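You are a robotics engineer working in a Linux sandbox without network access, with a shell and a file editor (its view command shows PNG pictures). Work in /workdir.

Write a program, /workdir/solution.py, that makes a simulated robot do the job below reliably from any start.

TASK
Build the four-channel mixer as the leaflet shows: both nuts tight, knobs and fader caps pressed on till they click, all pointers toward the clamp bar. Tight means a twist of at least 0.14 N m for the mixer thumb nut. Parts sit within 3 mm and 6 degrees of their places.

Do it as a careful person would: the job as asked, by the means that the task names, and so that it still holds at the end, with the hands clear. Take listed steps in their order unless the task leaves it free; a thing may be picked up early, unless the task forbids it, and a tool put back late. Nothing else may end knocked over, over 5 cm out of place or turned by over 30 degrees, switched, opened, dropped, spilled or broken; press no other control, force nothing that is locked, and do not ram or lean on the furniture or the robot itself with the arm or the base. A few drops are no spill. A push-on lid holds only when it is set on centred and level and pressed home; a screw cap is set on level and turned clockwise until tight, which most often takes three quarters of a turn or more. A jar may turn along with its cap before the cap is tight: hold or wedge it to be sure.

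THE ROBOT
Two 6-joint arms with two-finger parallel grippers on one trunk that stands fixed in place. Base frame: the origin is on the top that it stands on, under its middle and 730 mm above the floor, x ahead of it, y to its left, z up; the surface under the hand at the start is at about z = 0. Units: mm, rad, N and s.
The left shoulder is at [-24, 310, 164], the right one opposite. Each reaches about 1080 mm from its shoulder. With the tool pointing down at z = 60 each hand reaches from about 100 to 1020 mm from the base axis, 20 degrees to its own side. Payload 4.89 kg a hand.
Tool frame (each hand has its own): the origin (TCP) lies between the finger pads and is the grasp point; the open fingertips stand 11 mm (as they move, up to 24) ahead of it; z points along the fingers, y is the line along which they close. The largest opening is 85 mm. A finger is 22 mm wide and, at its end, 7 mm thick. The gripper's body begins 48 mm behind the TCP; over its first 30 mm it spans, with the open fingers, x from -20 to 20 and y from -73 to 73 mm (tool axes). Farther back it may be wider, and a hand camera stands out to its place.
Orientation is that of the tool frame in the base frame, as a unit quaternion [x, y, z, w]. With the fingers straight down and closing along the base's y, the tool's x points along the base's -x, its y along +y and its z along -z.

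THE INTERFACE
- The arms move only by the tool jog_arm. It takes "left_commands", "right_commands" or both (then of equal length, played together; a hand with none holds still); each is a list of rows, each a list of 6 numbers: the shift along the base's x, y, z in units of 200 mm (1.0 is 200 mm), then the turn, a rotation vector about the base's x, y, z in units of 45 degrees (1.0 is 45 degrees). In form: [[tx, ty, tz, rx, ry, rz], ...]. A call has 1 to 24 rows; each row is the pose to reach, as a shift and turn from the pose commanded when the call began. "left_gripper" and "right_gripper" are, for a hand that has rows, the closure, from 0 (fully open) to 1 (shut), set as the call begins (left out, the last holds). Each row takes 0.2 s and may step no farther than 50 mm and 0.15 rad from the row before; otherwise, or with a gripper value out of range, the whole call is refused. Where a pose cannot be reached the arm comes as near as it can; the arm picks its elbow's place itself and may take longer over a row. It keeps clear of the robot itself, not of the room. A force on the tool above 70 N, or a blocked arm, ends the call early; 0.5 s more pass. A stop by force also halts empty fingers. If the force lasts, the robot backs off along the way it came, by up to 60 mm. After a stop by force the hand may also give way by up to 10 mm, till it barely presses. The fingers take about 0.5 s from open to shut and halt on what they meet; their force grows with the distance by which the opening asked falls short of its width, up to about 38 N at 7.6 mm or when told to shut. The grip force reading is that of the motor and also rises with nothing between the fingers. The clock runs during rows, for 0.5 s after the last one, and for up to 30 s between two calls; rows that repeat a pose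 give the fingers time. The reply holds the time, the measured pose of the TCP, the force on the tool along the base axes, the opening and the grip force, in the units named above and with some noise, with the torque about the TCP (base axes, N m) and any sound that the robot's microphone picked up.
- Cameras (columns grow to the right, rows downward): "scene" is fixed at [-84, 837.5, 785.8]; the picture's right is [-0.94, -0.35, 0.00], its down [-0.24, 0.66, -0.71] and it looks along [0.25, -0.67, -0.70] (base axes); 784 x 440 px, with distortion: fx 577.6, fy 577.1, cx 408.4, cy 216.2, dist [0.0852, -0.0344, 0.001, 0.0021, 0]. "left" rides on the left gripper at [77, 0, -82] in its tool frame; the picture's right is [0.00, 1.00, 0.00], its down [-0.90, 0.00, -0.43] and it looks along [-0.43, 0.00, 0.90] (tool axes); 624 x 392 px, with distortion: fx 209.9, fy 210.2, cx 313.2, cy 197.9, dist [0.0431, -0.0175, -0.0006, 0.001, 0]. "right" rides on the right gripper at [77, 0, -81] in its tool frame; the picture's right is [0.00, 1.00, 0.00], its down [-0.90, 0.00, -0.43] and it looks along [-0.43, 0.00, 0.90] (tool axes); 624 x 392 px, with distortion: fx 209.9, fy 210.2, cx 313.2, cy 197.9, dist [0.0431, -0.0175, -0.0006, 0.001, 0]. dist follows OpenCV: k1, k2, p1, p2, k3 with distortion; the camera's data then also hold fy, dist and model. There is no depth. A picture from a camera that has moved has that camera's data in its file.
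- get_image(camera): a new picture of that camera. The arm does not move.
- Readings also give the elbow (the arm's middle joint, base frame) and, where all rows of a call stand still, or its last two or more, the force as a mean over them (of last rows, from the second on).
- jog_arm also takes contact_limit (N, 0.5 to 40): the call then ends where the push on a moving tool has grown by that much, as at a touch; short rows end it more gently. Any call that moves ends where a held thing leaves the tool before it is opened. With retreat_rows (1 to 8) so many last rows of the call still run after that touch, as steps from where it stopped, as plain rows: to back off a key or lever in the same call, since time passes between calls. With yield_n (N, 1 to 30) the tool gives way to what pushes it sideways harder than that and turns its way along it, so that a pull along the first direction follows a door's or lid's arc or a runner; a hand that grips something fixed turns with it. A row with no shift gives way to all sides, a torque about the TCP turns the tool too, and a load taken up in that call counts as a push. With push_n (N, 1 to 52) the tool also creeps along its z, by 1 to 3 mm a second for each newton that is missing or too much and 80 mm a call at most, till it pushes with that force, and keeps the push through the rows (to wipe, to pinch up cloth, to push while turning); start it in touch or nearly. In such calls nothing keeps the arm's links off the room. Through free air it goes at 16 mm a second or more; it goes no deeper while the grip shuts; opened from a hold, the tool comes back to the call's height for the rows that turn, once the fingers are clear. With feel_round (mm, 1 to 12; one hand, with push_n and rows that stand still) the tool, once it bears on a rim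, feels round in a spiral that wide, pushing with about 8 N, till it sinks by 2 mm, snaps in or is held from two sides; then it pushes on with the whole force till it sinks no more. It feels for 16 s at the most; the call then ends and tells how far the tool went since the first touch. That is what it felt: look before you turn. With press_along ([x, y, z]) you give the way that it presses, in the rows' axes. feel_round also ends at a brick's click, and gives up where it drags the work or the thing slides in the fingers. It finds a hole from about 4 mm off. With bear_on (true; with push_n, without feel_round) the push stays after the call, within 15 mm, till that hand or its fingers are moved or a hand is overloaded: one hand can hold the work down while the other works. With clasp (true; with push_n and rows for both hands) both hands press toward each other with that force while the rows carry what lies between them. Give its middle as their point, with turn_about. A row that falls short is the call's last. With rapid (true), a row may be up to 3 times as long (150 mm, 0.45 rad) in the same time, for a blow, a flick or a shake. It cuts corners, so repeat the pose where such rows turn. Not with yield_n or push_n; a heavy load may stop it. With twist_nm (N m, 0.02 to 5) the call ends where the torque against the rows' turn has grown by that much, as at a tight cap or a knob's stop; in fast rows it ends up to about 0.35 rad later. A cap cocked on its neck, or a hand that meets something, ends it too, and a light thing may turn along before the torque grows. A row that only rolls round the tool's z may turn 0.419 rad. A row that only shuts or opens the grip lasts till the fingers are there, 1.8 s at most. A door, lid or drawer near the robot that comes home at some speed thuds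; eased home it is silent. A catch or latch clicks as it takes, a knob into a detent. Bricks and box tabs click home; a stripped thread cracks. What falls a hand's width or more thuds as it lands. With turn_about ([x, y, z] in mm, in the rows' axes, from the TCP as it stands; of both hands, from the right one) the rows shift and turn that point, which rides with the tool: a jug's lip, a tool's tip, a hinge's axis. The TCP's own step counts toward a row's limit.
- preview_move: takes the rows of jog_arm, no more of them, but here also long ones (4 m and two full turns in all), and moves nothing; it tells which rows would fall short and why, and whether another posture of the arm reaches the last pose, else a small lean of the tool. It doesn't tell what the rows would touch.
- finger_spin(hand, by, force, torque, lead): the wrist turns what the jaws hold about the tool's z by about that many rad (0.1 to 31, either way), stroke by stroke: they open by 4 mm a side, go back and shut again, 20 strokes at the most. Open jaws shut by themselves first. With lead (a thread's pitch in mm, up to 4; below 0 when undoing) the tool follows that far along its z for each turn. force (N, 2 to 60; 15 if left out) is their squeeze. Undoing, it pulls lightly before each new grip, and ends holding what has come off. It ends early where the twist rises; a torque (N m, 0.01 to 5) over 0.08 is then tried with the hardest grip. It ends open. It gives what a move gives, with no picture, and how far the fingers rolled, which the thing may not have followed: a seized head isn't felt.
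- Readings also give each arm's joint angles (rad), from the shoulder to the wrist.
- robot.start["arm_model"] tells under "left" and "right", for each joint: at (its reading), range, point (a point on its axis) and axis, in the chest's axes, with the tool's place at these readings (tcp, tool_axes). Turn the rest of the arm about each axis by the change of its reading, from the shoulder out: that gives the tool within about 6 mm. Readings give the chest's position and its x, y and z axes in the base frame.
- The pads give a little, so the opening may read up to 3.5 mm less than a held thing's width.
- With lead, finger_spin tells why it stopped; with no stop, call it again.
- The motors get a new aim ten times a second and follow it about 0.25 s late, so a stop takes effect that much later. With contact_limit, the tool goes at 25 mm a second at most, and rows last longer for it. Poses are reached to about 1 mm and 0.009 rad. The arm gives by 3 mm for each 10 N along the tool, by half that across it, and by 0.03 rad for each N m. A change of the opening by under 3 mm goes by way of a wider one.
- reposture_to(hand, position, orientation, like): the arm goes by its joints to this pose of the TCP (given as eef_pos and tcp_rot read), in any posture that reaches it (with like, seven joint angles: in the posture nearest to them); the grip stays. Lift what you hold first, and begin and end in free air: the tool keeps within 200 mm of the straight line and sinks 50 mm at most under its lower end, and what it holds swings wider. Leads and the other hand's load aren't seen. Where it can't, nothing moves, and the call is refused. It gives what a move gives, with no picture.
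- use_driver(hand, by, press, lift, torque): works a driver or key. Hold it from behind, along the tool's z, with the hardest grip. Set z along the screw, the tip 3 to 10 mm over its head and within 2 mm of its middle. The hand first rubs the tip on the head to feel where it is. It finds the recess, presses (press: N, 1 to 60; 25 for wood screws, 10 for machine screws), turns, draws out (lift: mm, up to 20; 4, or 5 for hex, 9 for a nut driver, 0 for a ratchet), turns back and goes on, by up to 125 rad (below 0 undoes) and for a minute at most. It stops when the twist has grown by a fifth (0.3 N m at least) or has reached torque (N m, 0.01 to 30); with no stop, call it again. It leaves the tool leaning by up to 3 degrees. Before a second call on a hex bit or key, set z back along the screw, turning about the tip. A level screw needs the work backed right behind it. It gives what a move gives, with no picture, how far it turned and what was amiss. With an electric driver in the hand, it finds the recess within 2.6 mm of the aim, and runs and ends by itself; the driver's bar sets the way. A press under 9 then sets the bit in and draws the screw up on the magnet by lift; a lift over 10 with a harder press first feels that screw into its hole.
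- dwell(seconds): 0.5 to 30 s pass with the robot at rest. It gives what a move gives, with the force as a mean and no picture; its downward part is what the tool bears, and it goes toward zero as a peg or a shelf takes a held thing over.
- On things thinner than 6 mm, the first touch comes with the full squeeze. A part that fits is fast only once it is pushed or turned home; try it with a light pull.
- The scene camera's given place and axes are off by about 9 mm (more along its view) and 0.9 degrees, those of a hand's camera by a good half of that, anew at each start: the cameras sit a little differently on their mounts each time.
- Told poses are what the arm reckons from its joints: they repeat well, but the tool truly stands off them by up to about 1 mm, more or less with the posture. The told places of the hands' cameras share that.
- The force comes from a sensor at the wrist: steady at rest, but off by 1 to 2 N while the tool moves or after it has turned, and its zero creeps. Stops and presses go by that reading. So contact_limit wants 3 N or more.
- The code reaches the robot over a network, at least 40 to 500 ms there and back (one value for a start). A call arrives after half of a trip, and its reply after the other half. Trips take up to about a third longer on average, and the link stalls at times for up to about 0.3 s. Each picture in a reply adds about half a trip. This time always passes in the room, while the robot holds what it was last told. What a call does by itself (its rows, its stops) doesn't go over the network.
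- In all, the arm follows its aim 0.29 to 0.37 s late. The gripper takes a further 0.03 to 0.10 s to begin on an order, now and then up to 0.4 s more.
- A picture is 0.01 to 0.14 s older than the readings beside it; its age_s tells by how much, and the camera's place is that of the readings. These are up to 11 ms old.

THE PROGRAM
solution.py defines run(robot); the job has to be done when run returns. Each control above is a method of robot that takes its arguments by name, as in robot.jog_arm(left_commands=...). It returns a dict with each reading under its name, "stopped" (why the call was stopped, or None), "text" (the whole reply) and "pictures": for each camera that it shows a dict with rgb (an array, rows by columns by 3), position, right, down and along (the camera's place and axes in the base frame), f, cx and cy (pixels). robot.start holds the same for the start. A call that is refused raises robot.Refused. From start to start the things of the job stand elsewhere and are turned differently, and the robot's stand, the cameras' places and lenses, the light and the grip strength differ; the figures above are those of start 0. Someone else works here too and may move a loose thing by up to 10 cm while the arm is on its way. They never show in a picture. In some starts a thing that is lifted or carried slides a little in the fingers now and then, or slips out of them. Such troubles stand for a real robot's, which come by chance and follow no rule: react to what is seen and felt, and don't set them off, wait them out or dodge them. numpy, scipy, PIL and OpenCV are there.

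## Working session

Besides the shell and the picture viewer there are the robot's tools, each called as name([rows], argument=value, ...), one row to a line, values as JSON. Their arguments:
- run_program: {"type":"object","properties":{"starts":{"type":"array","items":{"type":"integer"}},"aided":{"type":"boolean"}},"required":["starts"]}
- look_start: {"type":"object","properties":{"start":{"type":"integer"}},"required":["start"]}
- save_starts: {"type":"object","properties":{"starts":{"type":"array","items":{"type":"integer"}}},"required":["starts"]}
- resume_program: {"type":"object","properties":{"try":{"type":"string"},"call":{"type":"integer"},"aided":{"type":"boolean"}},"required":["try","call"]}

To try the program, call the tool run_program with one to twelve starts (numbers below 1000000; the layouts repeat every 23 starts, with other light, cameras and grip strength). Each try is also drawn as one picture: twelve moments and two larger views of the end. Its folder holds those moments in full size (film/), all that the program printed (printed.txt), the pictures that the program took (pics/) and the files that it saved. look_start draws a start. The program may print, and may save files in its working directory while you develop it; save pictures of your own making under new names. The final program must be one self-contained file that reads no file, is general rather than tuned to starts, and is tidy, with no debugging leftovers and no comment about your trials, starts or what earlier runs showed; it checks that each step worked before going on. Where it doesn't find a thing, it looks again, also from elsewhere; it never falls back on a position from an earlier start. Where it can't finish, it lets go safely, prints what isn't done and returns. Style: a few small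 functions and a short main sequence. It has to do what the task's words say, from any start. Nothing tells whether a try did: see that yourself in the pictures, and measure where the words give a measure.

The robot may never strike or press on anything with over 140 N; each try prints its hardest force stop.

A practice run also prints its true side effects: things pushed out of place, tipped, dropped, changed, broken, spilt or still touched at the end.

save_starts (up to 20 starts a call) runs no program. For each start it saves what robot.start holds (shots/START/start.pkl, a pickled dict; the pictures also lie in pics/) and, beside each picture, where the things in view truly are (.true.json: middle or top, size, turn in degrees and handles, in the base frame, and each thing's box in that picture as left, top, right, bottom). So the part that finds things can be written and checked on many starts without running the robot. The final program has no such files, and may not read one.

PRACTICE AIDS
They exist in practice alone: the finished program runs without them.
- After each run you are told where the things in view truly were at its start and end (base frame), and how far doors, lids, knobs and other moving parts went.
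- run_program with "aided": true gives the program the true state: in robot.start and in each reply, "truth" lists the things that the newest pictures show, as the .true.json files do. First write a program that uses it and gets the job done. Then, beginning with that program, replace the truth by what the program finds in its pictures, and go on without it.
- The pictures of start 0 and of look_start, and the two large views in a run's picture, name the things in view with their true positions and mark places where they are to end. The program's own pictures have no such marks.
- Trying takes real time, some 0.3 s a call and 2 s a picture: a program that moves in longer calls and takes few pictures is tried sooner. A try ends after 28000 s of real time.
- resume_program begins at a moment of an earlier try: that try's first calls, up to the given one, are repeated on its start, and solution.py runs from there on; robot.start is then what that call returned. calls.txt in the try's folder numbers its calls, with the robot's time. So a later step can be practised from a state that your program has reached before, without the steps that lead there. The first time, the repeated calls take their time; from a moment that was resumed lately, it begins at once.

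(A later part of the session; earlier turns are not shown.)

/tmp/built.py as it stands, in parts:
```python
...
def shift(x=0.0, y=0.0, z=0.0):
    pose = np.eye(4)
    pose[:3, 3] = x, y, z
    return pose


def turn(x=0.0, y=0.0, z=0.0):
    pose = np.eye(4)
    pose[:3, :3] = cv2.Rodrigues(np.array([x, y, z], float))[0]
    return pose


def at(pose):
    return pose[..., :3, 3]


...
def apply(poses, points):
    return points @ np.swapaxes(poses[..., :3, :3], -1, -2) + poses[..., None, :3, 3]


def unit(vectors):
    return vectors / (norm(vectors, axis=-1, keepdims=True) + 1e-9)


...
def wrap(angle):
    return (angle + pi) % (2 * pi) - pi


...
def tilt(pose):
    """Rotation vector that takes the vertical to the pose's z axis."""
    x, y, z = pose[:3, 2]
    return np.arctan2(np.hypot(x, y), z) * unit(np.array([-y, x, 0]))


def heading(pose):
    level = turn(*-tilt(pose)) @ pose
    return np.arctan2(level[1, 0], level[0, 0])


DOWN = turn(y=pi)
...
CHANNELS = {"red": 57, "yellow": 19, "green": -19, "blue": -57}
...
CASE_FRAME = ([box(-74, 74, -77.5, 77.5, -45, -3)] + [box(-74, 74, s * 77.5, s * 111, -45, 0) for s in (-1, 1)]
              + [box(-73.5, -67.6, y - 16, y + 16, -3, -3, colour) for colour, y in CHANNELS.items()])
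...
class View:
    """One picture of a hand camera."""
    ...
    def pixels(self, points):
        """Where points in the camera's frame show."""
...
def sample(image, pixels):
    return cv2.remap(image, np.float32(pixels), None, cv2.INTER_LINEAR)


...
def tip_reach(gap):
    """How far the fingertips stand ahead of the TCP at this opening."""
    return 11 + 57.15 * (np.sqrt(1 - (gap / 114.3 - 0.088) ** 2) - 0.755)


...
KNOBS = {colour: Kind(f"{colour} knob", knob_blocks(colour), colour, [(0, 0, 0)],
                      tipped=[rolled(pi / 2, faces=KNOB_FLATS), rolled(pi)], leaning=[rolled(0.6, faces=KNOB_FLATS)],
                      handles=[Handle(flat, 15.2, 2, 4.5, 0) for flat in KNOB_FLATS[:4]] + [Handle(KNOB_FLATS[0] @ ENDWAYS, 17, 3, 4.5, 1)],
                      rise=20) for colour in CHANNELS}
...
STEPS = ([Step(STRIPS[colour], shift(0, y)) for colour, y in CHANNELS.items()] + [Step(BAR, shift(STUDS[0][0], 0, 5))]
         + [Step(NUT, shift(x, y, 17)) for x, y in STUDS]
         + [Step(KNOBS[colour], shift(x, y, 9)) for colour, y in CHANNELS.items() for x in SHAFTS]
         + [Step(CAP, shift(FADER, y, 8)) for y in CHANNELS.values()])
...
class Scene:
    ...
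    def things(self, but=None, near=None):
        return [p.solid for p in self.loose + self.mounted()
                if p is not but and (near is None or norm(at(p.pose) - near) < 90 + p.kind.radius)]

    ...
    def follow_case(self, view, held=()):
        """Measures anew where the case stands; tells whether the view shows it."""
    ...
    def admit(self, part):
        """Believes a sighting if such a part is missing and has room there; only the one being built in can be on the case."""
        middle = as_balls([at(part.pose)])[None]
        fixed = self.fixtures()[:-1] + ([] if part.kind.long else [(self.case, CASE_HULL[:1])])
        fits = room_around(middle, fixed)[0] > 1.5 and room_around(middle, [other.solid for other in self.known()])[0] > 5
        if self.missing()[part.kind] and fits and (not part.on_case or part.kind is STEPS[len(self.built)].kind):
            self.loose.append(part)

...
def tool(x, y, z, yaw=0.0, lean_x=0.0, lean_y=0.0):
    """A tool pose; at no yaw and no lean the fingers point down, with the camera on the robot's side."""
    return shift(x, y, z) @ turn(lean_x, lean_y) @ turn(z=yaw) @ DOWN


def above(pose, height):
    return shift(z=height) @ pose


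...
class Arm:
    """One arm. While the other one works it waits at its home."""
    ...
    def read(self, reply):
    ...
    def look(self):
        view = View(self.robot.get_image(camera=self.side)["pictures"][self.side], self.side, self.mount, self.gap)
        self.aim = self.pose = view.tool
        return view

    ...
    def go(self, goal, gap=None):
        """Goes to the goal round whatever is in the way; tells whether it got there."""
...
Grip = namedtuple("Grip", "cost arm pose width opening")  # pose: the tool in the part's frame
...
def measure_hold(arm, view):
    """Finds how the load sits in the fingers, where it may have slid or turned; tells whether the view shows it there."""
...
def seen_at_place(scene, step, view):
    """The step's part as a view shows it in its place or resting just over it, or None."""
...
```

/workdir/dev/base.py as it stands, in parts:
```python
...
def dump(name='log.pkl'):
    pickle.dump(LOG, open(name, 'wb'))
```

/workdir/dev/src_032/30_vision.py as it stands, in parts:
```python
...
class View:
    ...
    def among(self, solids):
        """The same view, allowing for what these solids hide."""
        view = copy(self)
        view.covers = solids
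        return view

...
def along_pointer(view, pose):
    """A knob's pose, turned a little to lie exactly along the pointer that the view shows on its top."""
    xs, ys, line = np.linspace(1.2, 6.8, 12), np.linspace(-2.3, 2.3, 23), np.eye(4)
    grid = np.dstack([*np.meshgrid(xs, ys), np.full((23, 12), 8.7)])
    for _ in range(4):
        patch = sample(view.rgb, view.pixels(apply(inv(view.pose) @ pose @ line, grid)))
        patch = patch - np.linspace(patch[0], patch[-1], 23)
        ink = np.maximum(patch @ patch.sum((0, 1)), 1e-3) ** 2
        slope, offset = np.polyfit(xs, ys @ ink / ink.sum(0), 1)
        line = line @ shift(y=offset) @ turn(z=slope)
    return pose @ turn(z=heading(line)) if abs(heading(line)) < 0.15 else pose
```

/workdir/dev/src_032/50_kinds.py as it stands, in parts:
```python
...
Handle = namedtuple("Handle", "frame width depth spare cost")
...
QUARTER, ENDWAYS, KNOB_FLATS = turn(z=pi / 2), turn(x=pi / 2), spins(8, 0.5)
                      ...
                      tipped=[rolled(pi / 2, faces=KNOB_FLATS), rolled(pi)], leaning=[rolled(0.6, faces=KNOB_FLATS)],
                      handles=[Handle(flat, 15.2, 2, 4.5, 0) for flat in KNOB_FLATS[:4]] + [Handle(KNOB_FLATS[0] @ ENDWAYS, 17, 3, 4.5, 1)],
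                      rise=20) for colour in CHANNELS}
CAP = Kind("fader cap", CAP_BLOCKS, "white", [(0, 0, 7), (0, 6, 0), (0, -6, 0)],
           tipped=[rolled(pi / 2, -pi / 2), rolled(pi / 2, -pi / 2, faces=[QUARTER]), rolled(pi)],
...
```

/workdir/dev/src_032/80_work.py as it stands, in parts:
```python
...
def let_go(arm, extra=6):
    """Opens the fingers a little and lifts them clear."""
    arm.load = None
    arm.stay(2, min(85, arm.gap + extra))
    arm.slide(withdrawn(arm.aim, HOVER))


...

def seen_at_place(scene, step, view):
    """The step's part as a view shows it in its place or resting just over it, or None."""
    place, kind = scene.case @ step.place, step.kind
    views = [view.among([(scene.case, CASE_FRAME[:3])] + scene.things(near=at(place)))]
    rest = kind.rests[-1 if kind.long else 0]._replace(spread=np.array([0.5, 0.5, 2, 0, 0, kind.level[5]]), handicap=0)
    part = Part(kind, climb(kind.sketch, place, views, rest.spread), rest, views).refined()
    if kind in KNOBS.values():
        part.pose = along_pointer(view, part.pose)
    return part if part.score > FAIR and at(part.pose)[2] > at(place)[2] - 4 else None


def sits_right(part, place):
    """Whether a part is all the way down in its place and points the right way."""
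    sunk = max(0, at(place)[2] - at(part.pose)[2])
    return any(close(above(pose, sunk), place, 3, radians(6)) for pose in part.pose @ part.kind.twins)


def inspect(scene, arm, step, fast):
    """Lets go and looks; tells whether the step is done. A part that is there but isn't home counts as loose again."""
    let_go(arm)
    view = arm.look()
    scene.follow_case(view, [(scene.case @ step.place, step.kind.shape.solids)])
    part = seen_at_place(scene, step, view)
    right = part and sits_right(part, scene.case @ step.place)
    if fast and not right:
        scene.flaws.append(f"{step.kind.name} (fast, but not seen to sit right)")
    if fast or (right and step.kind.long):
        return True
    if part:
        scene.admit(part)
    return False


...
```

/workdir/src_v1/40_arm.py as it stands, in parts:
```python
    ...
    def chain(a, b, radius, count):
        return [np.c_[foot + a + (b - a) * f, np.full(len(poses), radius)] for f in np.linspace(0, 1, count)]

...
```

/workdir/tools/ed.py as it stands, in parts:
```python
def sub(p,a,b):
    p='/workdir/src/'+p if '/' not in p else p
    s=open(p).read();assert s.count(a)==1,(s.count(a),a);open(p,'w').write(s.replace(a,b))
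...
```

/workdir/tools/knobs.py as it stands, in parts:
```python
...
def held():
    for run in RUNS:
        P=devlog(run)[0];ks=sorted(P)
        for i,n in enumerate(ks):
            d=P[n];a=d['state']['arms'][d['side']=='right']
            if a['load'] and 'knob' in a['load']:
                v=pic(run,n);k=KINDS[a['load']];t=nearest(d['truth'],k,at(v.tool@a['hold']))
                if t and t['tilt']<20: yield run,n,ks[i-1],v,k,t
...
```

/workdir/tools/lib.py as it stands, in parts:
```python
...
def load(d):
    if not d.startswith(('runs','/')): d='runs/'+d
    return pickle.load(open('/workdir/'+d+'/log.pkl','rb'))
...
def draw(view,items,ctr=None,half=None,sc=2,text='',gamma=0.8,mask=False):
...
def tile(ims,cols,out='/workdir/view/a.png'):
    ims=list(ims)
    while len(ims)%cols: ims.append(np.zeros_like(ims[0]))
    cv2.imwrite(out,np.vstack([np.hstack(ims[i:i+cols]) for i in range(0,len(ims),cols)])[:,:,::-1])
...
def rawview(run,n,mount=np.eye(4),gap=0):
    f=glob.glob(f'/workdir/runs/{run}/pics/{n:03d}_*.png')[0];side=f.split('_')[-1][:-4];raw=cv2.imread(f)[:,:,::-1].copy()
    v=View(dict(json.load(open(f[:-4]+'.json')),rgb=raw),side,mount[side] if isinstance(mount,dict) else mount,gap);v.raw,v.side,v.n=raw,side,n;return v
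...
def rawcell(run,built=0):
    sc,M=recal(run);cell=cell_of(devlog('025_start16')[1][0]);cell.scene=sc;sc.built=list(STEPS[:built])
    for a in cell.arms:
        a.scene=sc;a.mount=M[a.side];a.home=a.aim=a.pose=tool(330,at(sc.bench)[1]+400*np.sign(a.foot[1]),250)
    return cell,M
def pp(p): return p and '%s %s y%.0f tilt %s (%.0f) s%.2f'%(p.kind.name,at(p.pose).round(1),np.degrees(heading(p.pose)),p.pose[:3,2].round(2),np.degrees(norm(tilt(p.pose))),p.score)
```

```bash
cd /workdir && cat > /tmp/t.py <<'E'
exec(open('/workdir/tools/lib.py').read())
run='033_start6906';cell,M=rawcell(run,14);sc=cell.scene;arm=cell.arms[1];kind=KNOBS['blue'];ims=[]
v=rawview(run,452,M,15.1)
place=sc.case@STEPS[14].place
h=kind.handles
nom=[hd.frame@DOWN@shift(z=hd.depth-tip_reach(hd.width))@turn(z=a) for hd in h[:4] for a in (0,pi)]
g=min(nom,key=lambda g:abs(heading(v.tool@inv(g))))
arm.load,arm.hold,arm.grip=kind,inv(g),Grip(0,arm,g,15.2,27)
print('nominal',np.degrees(heading(v.tool@arm.hold)))
_ap=along_pointer
def along_pointer(view,pose):
    r=_ap(view,pose);print('  ap',np.degrees(heading(pose)),np.degrees(heading(r)));return r
print(measure_hold(arm,v),at(arm.hold),np.degrees(heading(v.tool@arm.hold)))
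print(sc.follow_case(v,[(v.tool@arm.hold,kind.shape.solids)]),at(sc.case),np.degrees(heading(sc.case)))
ims+=[draw(v,[],at(v.tool@arm.hold),31,8),draw(v,[(kind.shape,v.tool@arm.hold)],at(v.tool@arm.hold),31,8)]
v=rawview(run,458,M,21)
print(sc.follow_case(v,[(place,kind.shape.solids)]),at(sc.case),np.degrees(heading(sc.case)))
p=seen_at_place(sc,STEPS[14],v);print(pp(p))
ims+=[draw(v,[],at(p.pose),31,8),draw(v,[(kind.shape,p.pose)],at(p.pose),31,8)]
tile(ims,2)
E
python /tmp/t.py; sed -n '405,420p' runs/033_start6906/calls.txt
```

```text
nominal 0.3764146291829155
  ap 0.7781149286493814 3.5506019427675914
True [ 0.22  0.12 22.94] 3.5506019427675906
True [291.75 -67.81  54.  ] 0.19920932193055435
True [291.53 -67.73  54.  ] 0.21740764134403684
  ap -6.374506172186725 -3.094168240623655
blue knob [ 290.8 -125.3   62.4] y-3 tilt [0. 0. 1.] (0) s0.67
405 878.8 s get_image
406 880.3 s jog_arm
407 882.2 s jog_arm
408 883.6 s jog_arm
409 884.8 s jog_arm
410 885.0 s get_image
411 890.4 s jog_arm
412 890.6 s get_image
413 892.3 s jog_arm
414 894.0 s jog_arm
415 895.2 s jog_arm
416 896.5 s jog_arm
417 898.8 s jog_arm
418 899.0 s get_image
419 900.8 s jog_arm
420 902.3 s jog_arm
```

View /workdir/view/a.png

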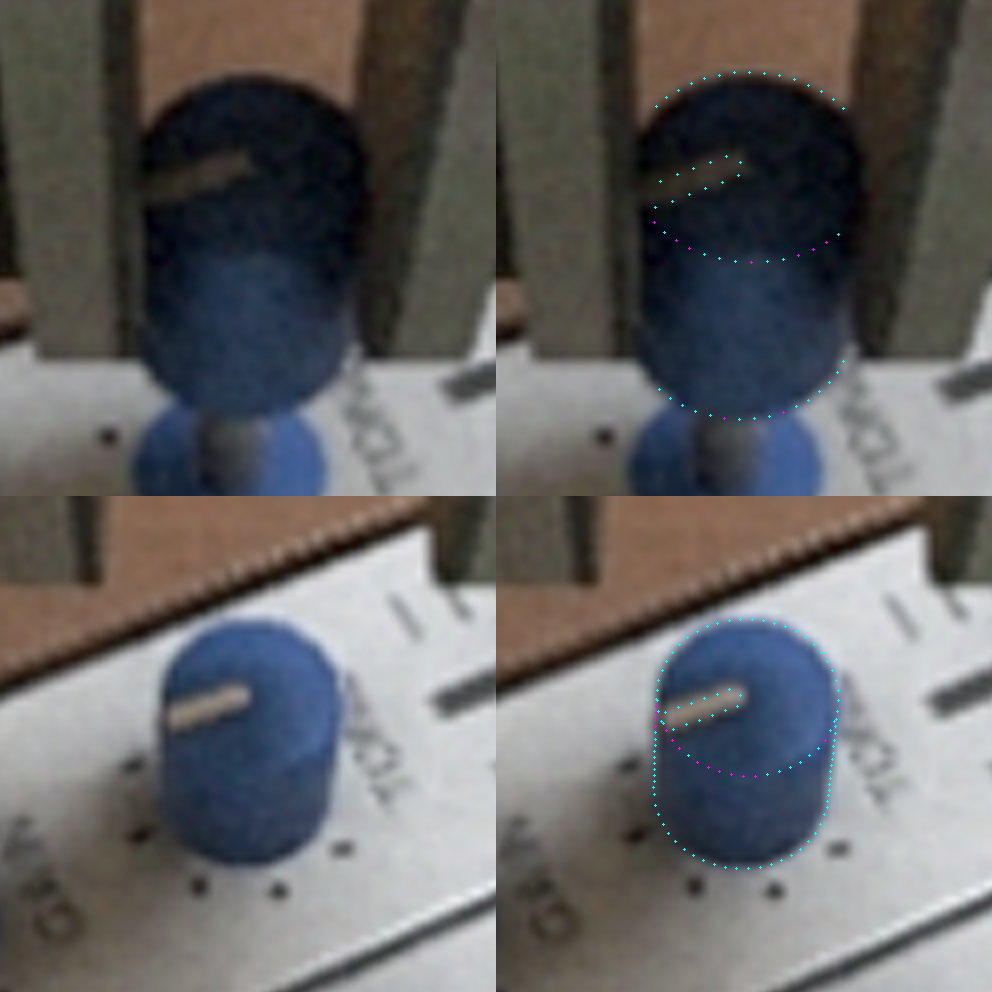

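```bash
cd /workdir && cat > tools/knobs2.py <<'E'
exec(open('/workdir/tools/knobs.py').read().split("if __name__")[0])
out=[]
_ap=along_pointer
for run,n,pn,v,k,t in held():
    if len(v.arm['grip'])!=3: continue
    arm=Arm.__new__(Arm);arm.load,arm.hold,arm.grip=k,v.arm['hold'],Grip(0,arm,*v.arm['grip'])
    got=[]
    along_pointer=lambda view,pose:(got.append(pose),pose)[1]
    if not measure_hold(arm,v): print('fail',run,n);continue
    c=v.pixels(apply(inv(v.pose),at(got[0])[None]))[0]
    w=copy(v);w.logs=w.slopes=w.grain=w.state=w.truth=w.spotted=None;w.rgb=None;w.free=np.uint8(w.free)
    out.append((run,n,k.name,vars(w),v.tool@inv(arm.grip.pose),got[0],radians(t['yaw']+90),t['tilt']))
pickle.dump(out,open('/tmp/held.pkl','wb'));print(len(out))
E
timeout 570 python tools/knobs2.py 2>&1 | tail -5; cat > /tmp/k.py <<'E'
exec(open('/workdir/tools/lib.py').read())
D=pickle.load(open('/tmp/held.pkl','rb'));E=[]
for run,n,name,d,nom,p,true,tl in D:
    v=View.__new__(View);vars(v).update(d);v.rgb=cv2.GaussianBlur(np.float32(v.raw),(0,0),0.6)
    e=np.degrees(wrap(np.array([heading(nom),heading(p),heading(along_pointer(v,p))])-true));E.append(e)
    if abs(e).max()>2.8: print(run,n,name,e.round(1),'ptr dir',round(np.degrees(heading(inv(v.tool@DOWN)@p))),tl)
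E=np.array(E)
for nm,x in (('nom',E[:,0]),('edge',E[:,1]),('ptr',E[:,2]),('median',np.median(E,1)),('mean2',E[:,1:].mean(1))): print(nm,len(x),x.mean().round(2),x.std().round(2),np.sort(abs(x))[-5:].round(1))
E
python /tmp/k.py
```

```text
363
018_start0 220 red knob [-4.2 -2.7  0.1] ptr dir 160 0
018_start0 231 red knob [ 0.9  3.3 -0.3] ptr dir -155 0
018_start0 285 green knob [-2.9 -1.4  0.2] ptr dir 69 0
018_start0 296 green knob [ 1.  -3.1 -0.9] ptr dir 18 0
018_start0 377 blue knob [-5.1 -3.4  0.8] ptr dir 161 1
018_start16 264 red knob [1.5 4.  1.6] ptr dir -155 1
018_start16 280 red knob [-0.3 -1.1  5.7] ptr dir 67 0
018_start16 360 green knob [-2.7 -4.3 -0.8] ptr dir 66 0
019_start21 271 yellow knob [1.  5.5 0. ] ptr dir -153 0
019_start21 319 green knob [-0.3  3.5  2.5] ptr dir 116 0
019_start21 332 blue knob [-0.2 -3.6  0. ] ptr dir 19 0
019_start21 349 blue knob [-3.8 -2.3  0.7] ptr dir 160 1
019_start7 295 yellow knob [-2.8  0.   0.1] ptr dir -20 0
019_start7 362 blue knob [6.2 0.1 1. ] ptr dir -164 0
019_start8 316 green knob [3.9 1.7 0.9] ptr dir -25 2
019_start8 357 blue knob [2.  2.3 5. ] ptr dir -67 0
020_start19 244 red knob [-4.2  2.4  1.5] ptr dir 120 0
020_start3 280 yellow knob [ 3.4 -0.4 -0.4] ptr dir -161 0
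020_start3 294 yellow knob [ 2.  -3.5  4.1] ptr dir 62 0
020_start3 347 green knob [-3.5  0.6  1.2] ptr dir 162 1
020_start3 349 green knob [-4.1  1.9  0.3] ptr dir 164 1
020_start3 380 blue knob [-1.3 -3.6 -0.8] ptr dir 20 0
020_start6 434 green knob [-2.2 -4.4 -3. ] ptr dir 65 0
020_start6 485 blue knob [ 0.4 -4.2 -0.4] ptr dir 108 0
024_start1 231 red knob [-4.3 -2.8 -0.3] ptr dir -21 0
024_start1 273 yellow knob [ 0.2 -1.8  3.7] ptr dir -69 0
024_start1 325 blue knob [-1.9 -5.5 -0.7] ptr dir 19 0
024_start1 338 blue knob [ 1.1 -1.7 -9.5] ptr dir -70 0
024_start10 313 green knob [ 1.7  0.2 -5.8] ptr dir 21 0
024_start10 357 green knob [4.3 3.7 0.3] ptr dir 111 0
024_start11 210 red knob [ 0.5 -4.  -0.9] ptr dir 18 0
024_start11 223 red knob [ 1.2  2.9 -1.9] ptr dir -156 0
024_start11 271 yellow knob [0.3 3.5 0.9] ptr dir 116 0
024_start11 309 green knob [-0.  -6.6 -1.9] ptr dir 16 0
024_start11 338 blue knob [-3.2 -3.9  3.5] ptr dir 112 0
024_start14 242 red knob [-4.9 -3.4 -0.1] ptr dir 161 0
024_start14 267 yellow knob [ 3.   0.9 -1.2] ptr dir -160 0
024_start14 355 blue knob [-0.7 -2.9  1.1] ptr dir 20 0
024_start17 280 red knob [ 0.4 -4.1 -1.6] ptr dir 18 0
024_start17 358 green knob [-0.9 -4.7 -4.7] ptr dir -26 0
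024_start2 318 green knob [-0.3  0.1 -3.3] ptr dir -112 0
024_start4 306 yellow knob [-3.9  0.4  0.4] ptr dir -62 0
024_start4 357 green knob [-2.5 -4.  -2.4] ptr dir 21 1
025_start12 228 red knob [ 3.2  5.6 -1.1] ptr dir -110 0
025_start12 290 green knob [-3.   0.2 -0.3] ptr dir 161 0
025_start12 303 green knob [-1.1 -5.  -1.1] ptr dir 18 0
025_start12 327 blue knob [-0.3  3.  -2. ] ptr dir -109 0
025_start15 313 red knob [-1.1 -4.8 -4.8] ptr dir 18 0
025_start15 377 green knob [-1.5 -4.8 -0.6] ptr dir 19 0
025_start15 435 blue knob [-5.4 -2.6 -2.9] ptr dir 73 1
025_start16 336 yellow knob [-3.1 -1.1 -0.1] ptr dir 115 0
025_start16 399 blue knob [-1.7 -2.9 -1.5] ptr dir 66 0
025_start20 263 yellow knob [-1.1 -0.7 -4.1] ptr dir 23 0
025_start20 300 green knob [-4.8 -2.1 -2.1] ptr dir -19 0
025_start22 259 red knob [-1.5 -7.4 -1.3] ptr dir -119 0
025_start22 347 yellow knob [3.1 1.6 0.2] ptr dir 64 3
025_start22 383 green knob [ 0.8 -3.1  0.5] ptr dir 19 1
025_start22 396 green knob [ 0.8 -3.1 -1. ] ptr dir 19 0
025_start22 409 blue knob [ 0.8 -0.7 -5.3] ptr dir -114 1
025_start22 434 blue knob [-0.5  3.  -0.8] ptr dir 116 0
025_start5 251 red knob [-0.4 -7.  -7. ] ptr dir 61 1
025_start5 253 red knob [-0.3 -2.2  3.7] ptr dir 66 1
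025_start5 255 red knob [-1.  -5.8 -1.3] ptr dir 63 1
025_start5 257 red knob [-0.6  3.3  4.1] ptr dir 71 1
025_start5 284 yellow knob [ 0.  -1.6  4.5] ptr dir 66 0
025_start5 322 green knob [ 3.1 -1.4 -1.9] ptr dir -73 0
025_start5 346 green knob [ 2.2  3.1 -0.1] ptr dir -157 0
025_start5 370 blue knob [ 0.1 -2.1 -3.1] ptr dir 20 0
025_start5 427 blue knob [-3.9 -4.3 -4.3] ptr dir 158 2
025_start5 441 blue knob [0.5 2.8 0.6] ptr dir 160 0
031_start32 514 yellow knob [-1.  -3.3  0.7] ptr dir -25 0
031_start32 543 yellow knob [-5.1 -3.7 -2. ] ptr dir -110 1
031_start32 569 green knob [-1.1 -3.8 -0.9] ptr dir 20 0
031_start32 688 blue knob [11.1 10.8 10.8] ptr dir 112 3
031_start37 503 red knob [4.3 5.7 5.7] ptr dir -154 2
031_start37 611 green knob [ 0.9 -0.1 -6.1] ptr dir -68 0
031_start37 671 blue knob [-8.1 -2.  -0.8] ptr dir -18 1
031_start52 420 red knob [-3.1 -2.2 -0.7] ptr dir 69 1
031_start52 456 yellow knob [-1.  -0.6 -3.5] ptr dir -112 1
031_start52 545 green knob [ 0.  -3.8 -1. ] ptr dir 64 0
031_start52 571 green knob [-23.1 -11.8 -11.8] ptr dir -55 0
031_start52 608 blue knob [-1.  -3.4  0.2] ptr dir 110 0
031_start52 652 blue knob [5.1 4.1 0.2] ptr dir -159 1
032_start25 478 green knob [-2.2 -4.1 -1.9] ptr dir 65 1
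032_start25 545 green knob [-5.2 -5.3 -0.8] ptr dir 67 0
032_start25 572 blue knob [ 2.2  3.2 -0.1] ptr dir -67 0
032_start25 630 blue knob [ 2.7 -2.7 -3.1] ptr dir 17 0
032_start35 589 red knob [ 0.8  4.2 -1.6] ptr dir -109 0
032_start52 572 green knob [-2.1 -4.1  0.4] ptr dir 66 0
nom 363 -0.25 2.13 [ 5.4  6.2  8.1 11.1 23.1]
edge 363 -0.4 2.17 [ 6.6  7.   7.4 10.8 11.8]
ptr 363 -0.22 1.77 [ 6.1  7.   9.5 10.8 11.8]
median 363 -0.25 1.57 [ 5.2  5.7  7.  10.8 11.8]
mean2 363 -0.31 1.67 [ 5.6  5.7  7.  10.8 11.8]
```

```bash
cd /workdir && cat > /tmp/k2.py <<'E'
exec(open('/workdir/tools/lib.py').read())
D=pickle.load(open('/tmp/held.pkl','rb'));ims=[]
for run,n,name,d,nom,p,true,tl in D:
    v=View.__new__(View);vars(v).update(d);v.rgb=cv2.GaussianBlur(np.float32(v.raw),(0,0),0.6)
    e=np.degrees(wrap(np.array([heading(nom),heading(p),heading(along_pointer(v,p))])-true))
    if abs(e[2])>3.4:
        im=draw(v,[],at(p@shift(z=7)),19,7,text=f'{run[1:3]}_{run[9:]} {n} {e.round(0)} z{at(v.tool)[2]:.0f} t{np.degrees(norm(tilt(v.tool@DOWN))):.0f}',gamma=0.6)
        c=v.pixels(apply(inv(v.pose),at(p@shift(z=7))[None]))[0]
        P=p@turn(z=wrap(true-heading(p)))
        for q in v.pixels(apply(inv(v.pose)@P,np.array([(x,y,8.7) for x in (1.2,6.8) for y in (-2.3,0,2.3)]))):
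            cv2.circle(im,tuple(int(round(k)) for k in (c+19-q)*7),1,(255,0,255),-1)
        ims.append(im)
print(len(ims));tile(ims,6)
E
python /tmp/k2.py
```

```text
21
```

View /workdir/view/a.png

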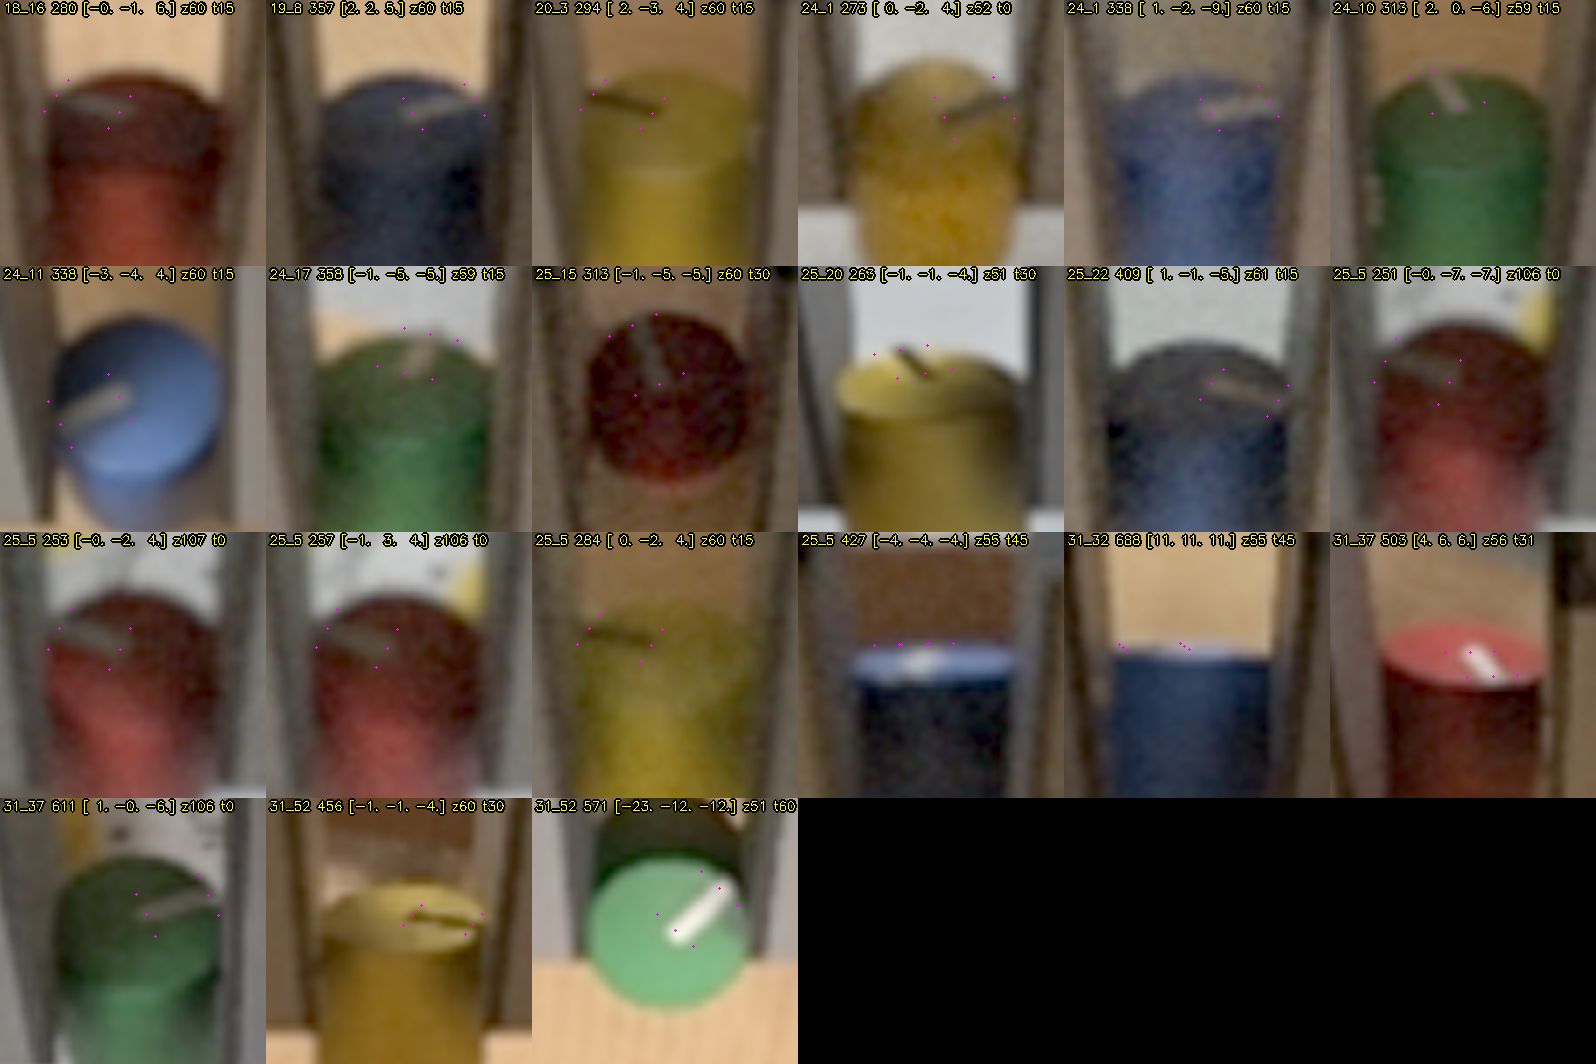

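```bash
cd /workdir && cat > /tmp/k3.py <<'E'
exec(open('/workdir/tools/lib.py').read())
D=[];
for run,n,name,d,nom,p,true,tl in pickle.load(open('/tmp/held.pkl','rb')):
    v=View.__new__(View);vars(v).update(d)
    if at(v.tool)[2]>95 and norm(tilt(v.tool@DOWN))<0.15:
        v.rgb=cv2.GaussianBlur(np.float32(v.raw),(0,0),0.6);v.free=None;D.append((run,n,v,nom,p,true))
print(len(D))
def ap(view,pose,x0=1.2,x1=6.8,w=2.3,pw=2,weighted=False,chroma=False):
    xs, ys, line = np.linspace(x0, x1, 12), np.linspace(-w, w, 23), np.eye(4)
    grid = np.dstack([*np.meshgrid(xs, ys), np.full((23, 12), 8.7)])
    for _ in range(4):
        patch = sample(view.rgb, view.pixels(apply(inv(view.pose) @ pose @ line, grid)))
        ground=unit(patch[[0,-1],:8].mean((0,1)))
        patch = patch - np.linspace(patch[0], patch[-1], 23)
        tone=patch.sum((0,1))
        if chroma and tone@ground>0: tone=tone-chroma*ground*(tone@ground)
        ink = np.maximum(patch @ tone, 1e-3) ** pw
        slope, offset = np.polyfit(xs, ys @ ink / ink.sum(0), 1, w=ink.sum(0)**(weighted/pw))
        line = line @ shift(y=offset) @ turn(z=slope)
    return pose @ turn(z=heading(line)) if abs(heading(line)) < 0.15 else pose
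def st(nm,x): print('%-40s'%nm,x.mean().round(2),x.std().round(2),np.sort(abs(x))[-6:].round(1))
err=lambda f:np.degrees(wrap(np.array([heading(f(v,nom,p))-t for _,_,v,nom,p,t in D])))
N=err(lambda v,n,p:n);Ed=err(lambda v,n,p:p);st('nom',N);st('edge',Ed)
for kw in ({},dict(x1=6.2),dict(x1=5.8),dict(w=2),dict(w=2,x1=6.3),dict(weighted=1),dict(weighted=2),dict(weighted=1,x1=6.3),dict(chroma=1),dict(chroma=1,x1=6.3,weighted=1),dict(x0=0.8,weighted=1,x1=6.3),dict(x0=0.5,weighted=1,x1=6.3),dict(pw=3,x0=0.8,weighted=1,x1=6.3)):
    P=err(lambda v,n,p:ap(v,p,**kw));st(str(kw),P);st('      median',np.median([N,Ed,P],0));st('      blend',.2*N+.2*Ed+.6*P)
dirs=np.array([np.degrees(heading(inv(v.tool@DOWN)@nom)) for _,_,v,nom,p,t in D]).round();P=err(lambda v,n,p:ap(v,p))
for d in sorted(set(np.round((dirs-22.5)/45))):
    m=np.round((dirs-22.5)/45)==d;print(d*45+22.5,m.sum(),*['%.1f±%.1f'%(x[m].mean(),x[m].std()) for x in (N,Ed,P)])
E
python /tmp/k3.py
```

```text
236
nom                                      -0.1 1.32 [3.4 3.5 3.9 4.1 4.3 6.2]
edge                                     -0.3 1.77 [4.2 4.8 5.5 5.8 6.6 7. ]
{}                                       -0.15 1.13 [2.5 3.1 3.7 4.1 6.1 7. ]
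      median                             -0.17 1.06 [2.5 2.5 2.7 2.8 3.3 7. ]
      blend                              -0.17 0.96 [2.2 2.5 2.7 3.  3.5 5.7]
{'x1': 6.2}                              -0.11 1.1 [2.9 3.2 3.9 4.  4.  7. ]
      median                             -0.16 1.08 [2.5 2.7 2.8 3.3 3.5 7. ]
      blend                              -0.14 0.96 [2.3 2.6 2.6 2.9 3.  5.7]
{'x1': 5.8}                              -0.09 1.08 [2.6 2.8 2.9 3.5 4.1 7. ]
      median                             -0.15 1.09 [2.6 2.7 2.8 3.3 3.5 7. ]
      blend                              -0.13 0.96 [2.4 2.5 2.7 2.7 3.  5.7]
{'w': 2}                                 -0.11 1.02 [2.4 3.1 3.2 3.2 3.9 5.2]
      median                             -0.14 0.97 [2.4 2.5 2.7 2.8 3.2 3.2]
      blend                              -0.15 0.88 [2.1 2.5 2.5 2.5 2.7 3. ]
{'w': 2, 'x1': 6.3}                      -0.11 1.08 [2.9 3.  3.1 4.1 4.2 7. ]
      median                             -0.17 1.07 [2.5 2.7 2.8 3.  3.5 7. ]
      blend                              -0.15 0.94 [2.2 2.3 2.5 2.5 3.1 5.7]
{'weighted': 1}                          -0.11 0.92 [2.4 2.4 2.4 2.7 2.9 3.1]
      median                             -0.15 0.96 [2.4 2.5 2.7 2.7 2.8 2.9]
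      blend                              -0.15 0.86 [2.2 2.2 2.4 2.5 2.6 2.7]
{'weighted': 2}                          -0.13 0.92 [2.4 2.4 2.6 2.7 3.1 3.2]
      median                             -0.15 0.97 [2.4 2.5 2.6 2.7 2.8 3.2]
      blend                              -0.16 0.87 [2.2 2.2 2.2 2.5 2.7 3.3]
{'weighted': 1, 'x1': 6.3}               -0.11 0.92 [2.4 2.4 2.6 2.6 2.9 3. ]
      median                             -0.15 0.97 [2.4 2.5 2.6 2.7 2.8 3. ]
      blend                              -0.14 0.86 [2.1 2.3 2.5 2.5 2.6 2.8]
{'chroma': 1}                            -0.17 0.99 [2.3 3.2 3.3 3.6 4.  4.6]
      median                             -0.17 0.96 [2.4 2.5 2.7 2.8 3.3 3.3]
      blend                              -0.18 0.87 [2.2 2.4 2.6 2.6 2.7 2.9]
{'chroma': 1, 'x1': 6.3, 'weighted': 1}  -0.15 0.88 [2.1 2.1 2.6 2.8 2.9 3. ]
      median                             -0.16 0.95 [2.4 2.5 2.7 2.8 2.8 2.9]
      blend                              -0.17 0.83 [2.1 2.3 2.3 2.4 2.4 2.5]
{'x0': 0.8, 'weighted': 1, 'x1': 6.3}    -0.12 0.95 [2.4 2.4 2.5 2.9 3.  3.7]
      median                             -0.16 0.98 [2.4 2.5 2.5 2.7 2.8 3.7]
      blend                              -0.15 0.89 [2.1 2.2 2.3 2.6 2.7 3.6]
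{'x0': 0.5, 'weighted': 1, 'x1': 6.3}    -0.13 0.98 [2.3 2.4 2.5 3.  3.1 4.1]
      median                             -0.16 1.0 [2.3 2.4 2.5 2.7 2.8 4.1]
      blend                              -0.16 0.91 [2.2 2.2 2.4 2.6 2.7 3.8]
{'pw': 3, 'x0': 0.8, 'weighted': 1, 'x1': 6.3} -0.12 0.95 [2.4 2.4 2.5 2.8 3.1 3.5]
      median                             -0.15 0.99 [2.4 2.5 2.5 2.7 2.8 3.5]
      blend                              -0.15 0.89 [2.1 2.2 2.3 2.6 2.7 3.5]
-157.5 47 0.5±1.4 0.6±1.3 -0.3±0.8
-67.5 2 0.8±0.0 -0.1±0.0 -4.2±1.9
-22.5 52 -0.3±1.4 -0.4±1.1 0.1±0.6
22.5 76 -0.1±1.2 -1.5±1.6 -0.4±0.9
67.5 4 -0.6±0.3 -2.9±4.0 -0.1±4.5
112.5 4 0.1±0.6 0.4±3.1 0.3±1.3
157.5 51 -0.4±1.3 0.8±1.1 0.3±0.9
```

```bash
cd /workdir && cat > /tmp/k4.py <<'E'
exec(open('/tmp/k3.py').read().split('N=err')[0].replace("if at(v.tool)[2]>95 and norm(tilt(v.tool@DOWN))<0.15:","if norm(tilt(v.tool@DOWN))<0.3:"))
run='033_start6906';cell,M=rawcell(run,14);sc=cell.scene;arm=cell.arms[1];kind=KNOBS['blue']
v=rawview(run,452,M,15.1)
g=min([hd.frame@DOWN@shift(z=hd.depth-tip_reach(hd.width))@turn(z=a) for hd in kind.handles[:4] for a in (0,pi)],key=lambda g:abs(heading(v.tool@inv(g))))
arm.load,arm.hold,arm.grip=kind,inv(g),Grip(0,arm,g,15.2,27)
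along_pointer=lambda v,p:p
measure_hold(arm,v);D.append((run,452,v,v.tool@inv(g),v.tool@arm.hold,radians(-0.3)))
N=err(lambda v,n,p:n);Ed=err(lambda v,n,p:p)
dirs=np.array([np.degrees(heading(inv(v.tool@DOWN)@nom)) for _,_,v,nom,p,t in D]);side=abs(abs(dirs)-90)<45;print(side.sum())
st('nom',N[side])
for kw in ({},dict(weighted=1),dict(weighted=2),dict(weighted=1,x1=6.3),dict(weighted=1,x1=6),dict(weighted=1,x1=6.3,w=2),dict(chroma=1,x1=6.3,weighted=1),dict(chroma=1,x1=6.3,weighted=1,w=2)):
    P=err(lambda v,n,p:ap(v,p,**kw));st(str(kw),P);st('    side %.1f'%P[-1],P[side]);B=.3*N+.7*P;st('    blend %.1f'%B[-1],B)
E
python /tmp/k4.py
```

```text
316
57
nom                                      -0.22 1.44 [2.3 2.7 2.9 3.1 3.2 3.2]
{}                                       -0.12 1.53 [5.3 5.7 5.8 6.1 7.  9.5]
    side 3.9                             -0.03 2.87 [5.  5.3 5.7 6.1 7.  9.5]
    blend 2.9                            -0.11 1.16 [3.6 3.9 4.  4.1 5.  6.3]
{'weighted': 1}                          -0.12 1.35 [4.2 4.7 4.7 5.  5.9 8.3]
    side 3.8                             -0.16 2.42 [4.2 4.2 4.7 5.  5.9 8.3]
    blend 2.9                            -0.11 1.06 [3.3 3.5 3.6 3.9 4.4 5.5]
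{'weighted': 2}                          -0.14 1.38 [4.  4.7 5.4 5.5 7.4 7.5]
    side 4.0                             -0.31 2.52 [3.6 4.  5.4 5.5 7.4 7.5]
    blend 3.0                            -0.13 1.08 [3.1 3.6 3.9 4.1 4.9 5.5]
{'weighted': 1, 'x1': 6.3}               -0.12 1.32 [4.2 4.2 4.5 4.7 5.8 7.8]
    side 3.8                             -0.16 2.36 [3.8 4.2 4.2 4.5 5.8 7.8]
    blend 2.9                            -0.11 1.05 [3.3 3.3 3.3 3.6 4.3 5.1]
{'weighted': 1, 'x1': 6}                 -0.11 1.32 [4.  4.3 4.3 4.7 5.6 7.4]
    side 3.8                             -0.15 2.33 [3.8 4.  4.3 4.3 5.6 7.4]
    blend 2.9                            -0.11 1.05 [3.1 3.3 3.5 3.6 4.2 4.8]
{'weighted': 1, 'x1': 6.3, 'w': 2}       -0.12 1.28 [4.2 4.5 4.7 4.7 4.9 7.2]
    side 3.8                             -0.14 2.26 [3.9 4.2 4.5 4.7 4.9 7.2]
    blend 2.8                            -0.11 1.03 [3.3 3.3 3.6 3.6 3.7 4.7]
{'chroma': 1, 'x1': 6.3, 'weighted': 1}  -0.09 1.38 [4.7 5.4 5.4 5.5 5.7 7.2]
    side 2.5                             0.18 2.43 [4.2 4.5 5.4 5.5 5.7 7.2]
    blend 2.0                            -0.1 1.07 [3.3 3.6 4.1 4.3 4.5 4.8]
{'chroma': 1, 'x1': 6.3, 'weighted': 1, 'w': 2} -0.15 1.4 [4.7 5.6 5.9 6.  6.8 7.9]
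    side 2.4                             -0.13 2.48 [4.2 4.5 5.6 5.9 6.  7.9]
    blend 1.9                            -0.13 1.09 [3.3 3.6 4.5 4.8 5.1 5.3]
```

```bash
cd /workdir && cp -r src dev/src_033 && cat > /tmp/e.py <<'E'
exec(open('tools/ed.py').read())
sub('30_vision.py','np.linspace(1.2, 6.8, 12)','np.linspace(1.2, 6.3, 12)')
sub('30_vision.py','np.polyfit(xs, ys @ ink / ink.sum(0), 1)','np.polyfit(xs, ys @ ink / ink.sum(0), 1, w=np.sqrt(ink.sum(0)))')
sub('50_kinds.py','''                      handles=[Handle(flat, 15.2, 2, 4.5, 0) for flat in KNOB_FLATS[:4]] + [Handle(KNOB_FLATS[0] @ ENDWAYS, 17, 3, 4.5, 1)],
                      rise=20) for colour in CHANNELS}
''','''                      handles=[Handle(flat, 15.2, 2, 4.5, cost) for flat, cost in zip(KNOB_FLATS, (0, 0.1, 0.1, 0))]
                      + [Handle(KNOB_FLATS[0] @ ENDWAYS, 17, 3, 4.5, 1)],
                      rise=20) for colour in CHANNELS}  # a knob is built in with its pointer clear of the finger pads
''')
sub('80_work.py','''def seen_at_place(scene, step, view):
    """The step's part as a view shows it in its place or resting just over it, or None."""
    place, kind = scene.case @ step.place, step.kind
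    views = [view.among([(scene.case, CASE_FRAME[:3])] + scene.things(near=at(place)))]
''','''def seen_at_place(scene, step, views):
    """The step's part as these views show it in its place or resting just over it, or None."""
    place, kind = scene.case @ step.place, step.kind
    views = [view.among([(scene.case, CASE_FRAME[:3])] + scene.things(near=at(place))) for view in views]
''')
sub('80_work.py','along_pointer(view, part.pose)\n    return part','along_pointer(views[-1], part.pose)\n    return part')
sub('80_work.py','''    """Lets go and looks; tells whether the step is done. A part that is there but isn't home counts as loose again."""
    let_go(arm)
    view = arm.look()
    scene.follow_case(view, [(scene.case @ step.place, step.kind.shape.solids)])
    part = seen_at_place(scene, step, view)
    right = part and sits_right(part, scene.case @ step.place)
    if fast and not right:
        scene.flaws.append(f"{step.kind.name} (fast, but not seen to sit right)")
    if fast or (right and step.kind.long):
        return True
    if part:
        scene.admit(part)
    return False
''','''    """Lets go and looks, if in doubt from two sides; tells whether the step is done. A part that isn't home counts as loose again."""
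    let_go(arm)
    sides, views = [above(arm.aim, 25) @ turn(z=angle) for angle in (1.2, -1.2)], []
    for view in chain([arm.look()], islice((arm.look() for pose in sides if arm.go(pose)), 1)):
        views.append(view)
        scene.follow_case(view, [(scene.case @ step.place, step.kind.shape.solids)])
        part = seen_at_place(scene, step, views)
        if (fast or step.kind.long) and part and sits_right(part, scene.case @ step.place):
            return True
    if fast:
        scene.flaws.append(f"{step.kind.name} (fast, but not seen to sit right)")
    elif part:
        scene.admit(part)
    return fast
''')
E
python /tmp/e.py; sed -i 's/^$//' /dev/null; python - <<'E'
import glob,re,collections
import numpy as np
for nm in ('fader cap','knob','strip','clamp bar','thumb nut'):
    Y=[];Z=[];T=[]
    for f in sorted(glob.glob('/workdir/runs/02[4-9]*/log.txt')+glob.glob('/workdir/runs/03*/log.txt')):
        t=open(f).read()
        for m in re.finditer(r'# seen_at_place \w* ?%s \[(\S+) (\S+) (\S+) y(\S+) t\d+\] s(\S+) (E\(.*?\))? ?PLACE (E\(.*?\))?.*\n(.*)'%nm,t):
            if 'OK' not in m[8]: continue
            Y.append((int(m[4])+90)%180-90);Z.append(float(m[3]))
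            if m[7] and 'far' not in m[7]: T.append([float(x) for x in re.findall(r'-?\d+\.\d',m[7])])
    T=np.array(T)
    print(nm,len(Y),sorted(collections.Counter(Y).items()) if nm!='thumb nut' else '','z',np.percentile(Z,[0,5,50,95,100]),'true err max',len(T),abs(T).max(0) if len(T) else '', np.sort(abs(T[:,3]))[-6:] if len(T) else '')
E
```

```text
fader cap 72 [(-4, 1), (-3, 1), (-2, 12), (-1, 15), (0, 21), (1, 7), (2, 13), (3, 2)] z [60.1   60.665 61.9   63.045 63.9  ] true err max 19 [1.5 1.6 0.2 2.9] [2.3 2.3 2.3 2.6 2.9 2.9]
knob 161 [(-5, 1), (-4, 4), (-3, 10), (-2, 36), (-1, 42), (0, 38), (1, 22), (2, 7), (3, 1)] z [60.6 61.6 63.1 64.4 65.6] true err max 161 [1.7 2.3 0.1 2.7] [2.3 2.4 2.4 2.4 2.6 2.7]
strip 112 [(-2, 8), (-1, 19), (0, 84), (1, 1)] z [53.2   53.955 54.5   55.245 55.7  ] true err max 112 [1.7 1.7 0.1 1. ] [0.8 0.8 0.9 1.  1.  1. ]
clamp bar 26 [(-2, 2), (-1, 6), (0, 18)] z [57.7   57.925 58.4   58.9   59.   ] true err max 26 [1.7 1.5 0.2 0.4] [0.3 0.3 0.3 0.3 0.4 0.4]
thumb nut 44  z [67.9   68.115 69.35  71.31  71.8  ] true err max 44 [1.8 1.9 0.3 4.9] [4.3 4.3 4.4 4.5 4.5 4.9]sed: couldn't edit /dev/null: not a regular file
```

```bash
cd /workdir && (python tools/fake.py 0 2 3 4 5 7 9 10 11 12 > /tmp/f0.txt 2>&1 & python tools/fake.py 13 14 15 16 17 18 19 20 21 22 > /tmp/f3.txt 2>&1; wait; cat /tmp/f0.txt /tmp/f3.txt | grep -E "==|built|Stopped|NOGO|NOPLAN|FAIL|sim|Error" | tr '\n' ' ' | sed 's/==/\n/g' | cut -c1-260)
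```

```text
 0 The mixer is built.    sim 708 calls 359 pics 102 cpu 67 
 2 The mixer is built.    sim 702 calls 350 pics 96 cpu 45 
 3 The mixer is built.    sim 687 calls 335 pics 90 cpu 44 
 4 The mixer is built.    sim 692 calls 334 pics 92 cpu 50 
 5 The mixer is built.    sim 723 calls 361 pics 100 cpu 56 
 7 The mixer is built.    sim 672 calls 331 pics 90 cpu 38 
 9 The mixer is built.    sim 712 calls 346 pics 96 cpu 46 
 10 The mixer is built.    sim 765 calls 383 pics 110 cpu 82 
 11 The mixer is built.    sim 710 calls 341 pics 96 cpu 70 
 12 The mixer is built.    sim 690 calls 348 pics 94 cpu 38 
 13 The mixer is built.    sim 685 calls 346 pics 94 cpu 40 
 14 The mixer is built.    sim 680 calls 339 pics 94 cpu 46 
 15 The mixer is built.    sim 683 calls 333 pics 94 cpu 48 
 16 The mixer is built.    sim 727 calls 365 pics 102 cpu 72 
 17 The mixer is built.    sim 730 calls 355 pics 100 cpu 64 
 18 The mixer is built.    sim 710 calls 355 pics 98 cpu 54 
 19 The mixer is built.    sim 695 calls 333 pics 96 cpu 57 
 20 The mixer is built.    sim 645 calls 311 pics 86 cpu 38 
 21 The mixer is built.    sim 685 calls 335 pics 94 cpu 66 
 22 The mixer is built.    sim 751 calls 386 pics 106 cpu 61 
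```

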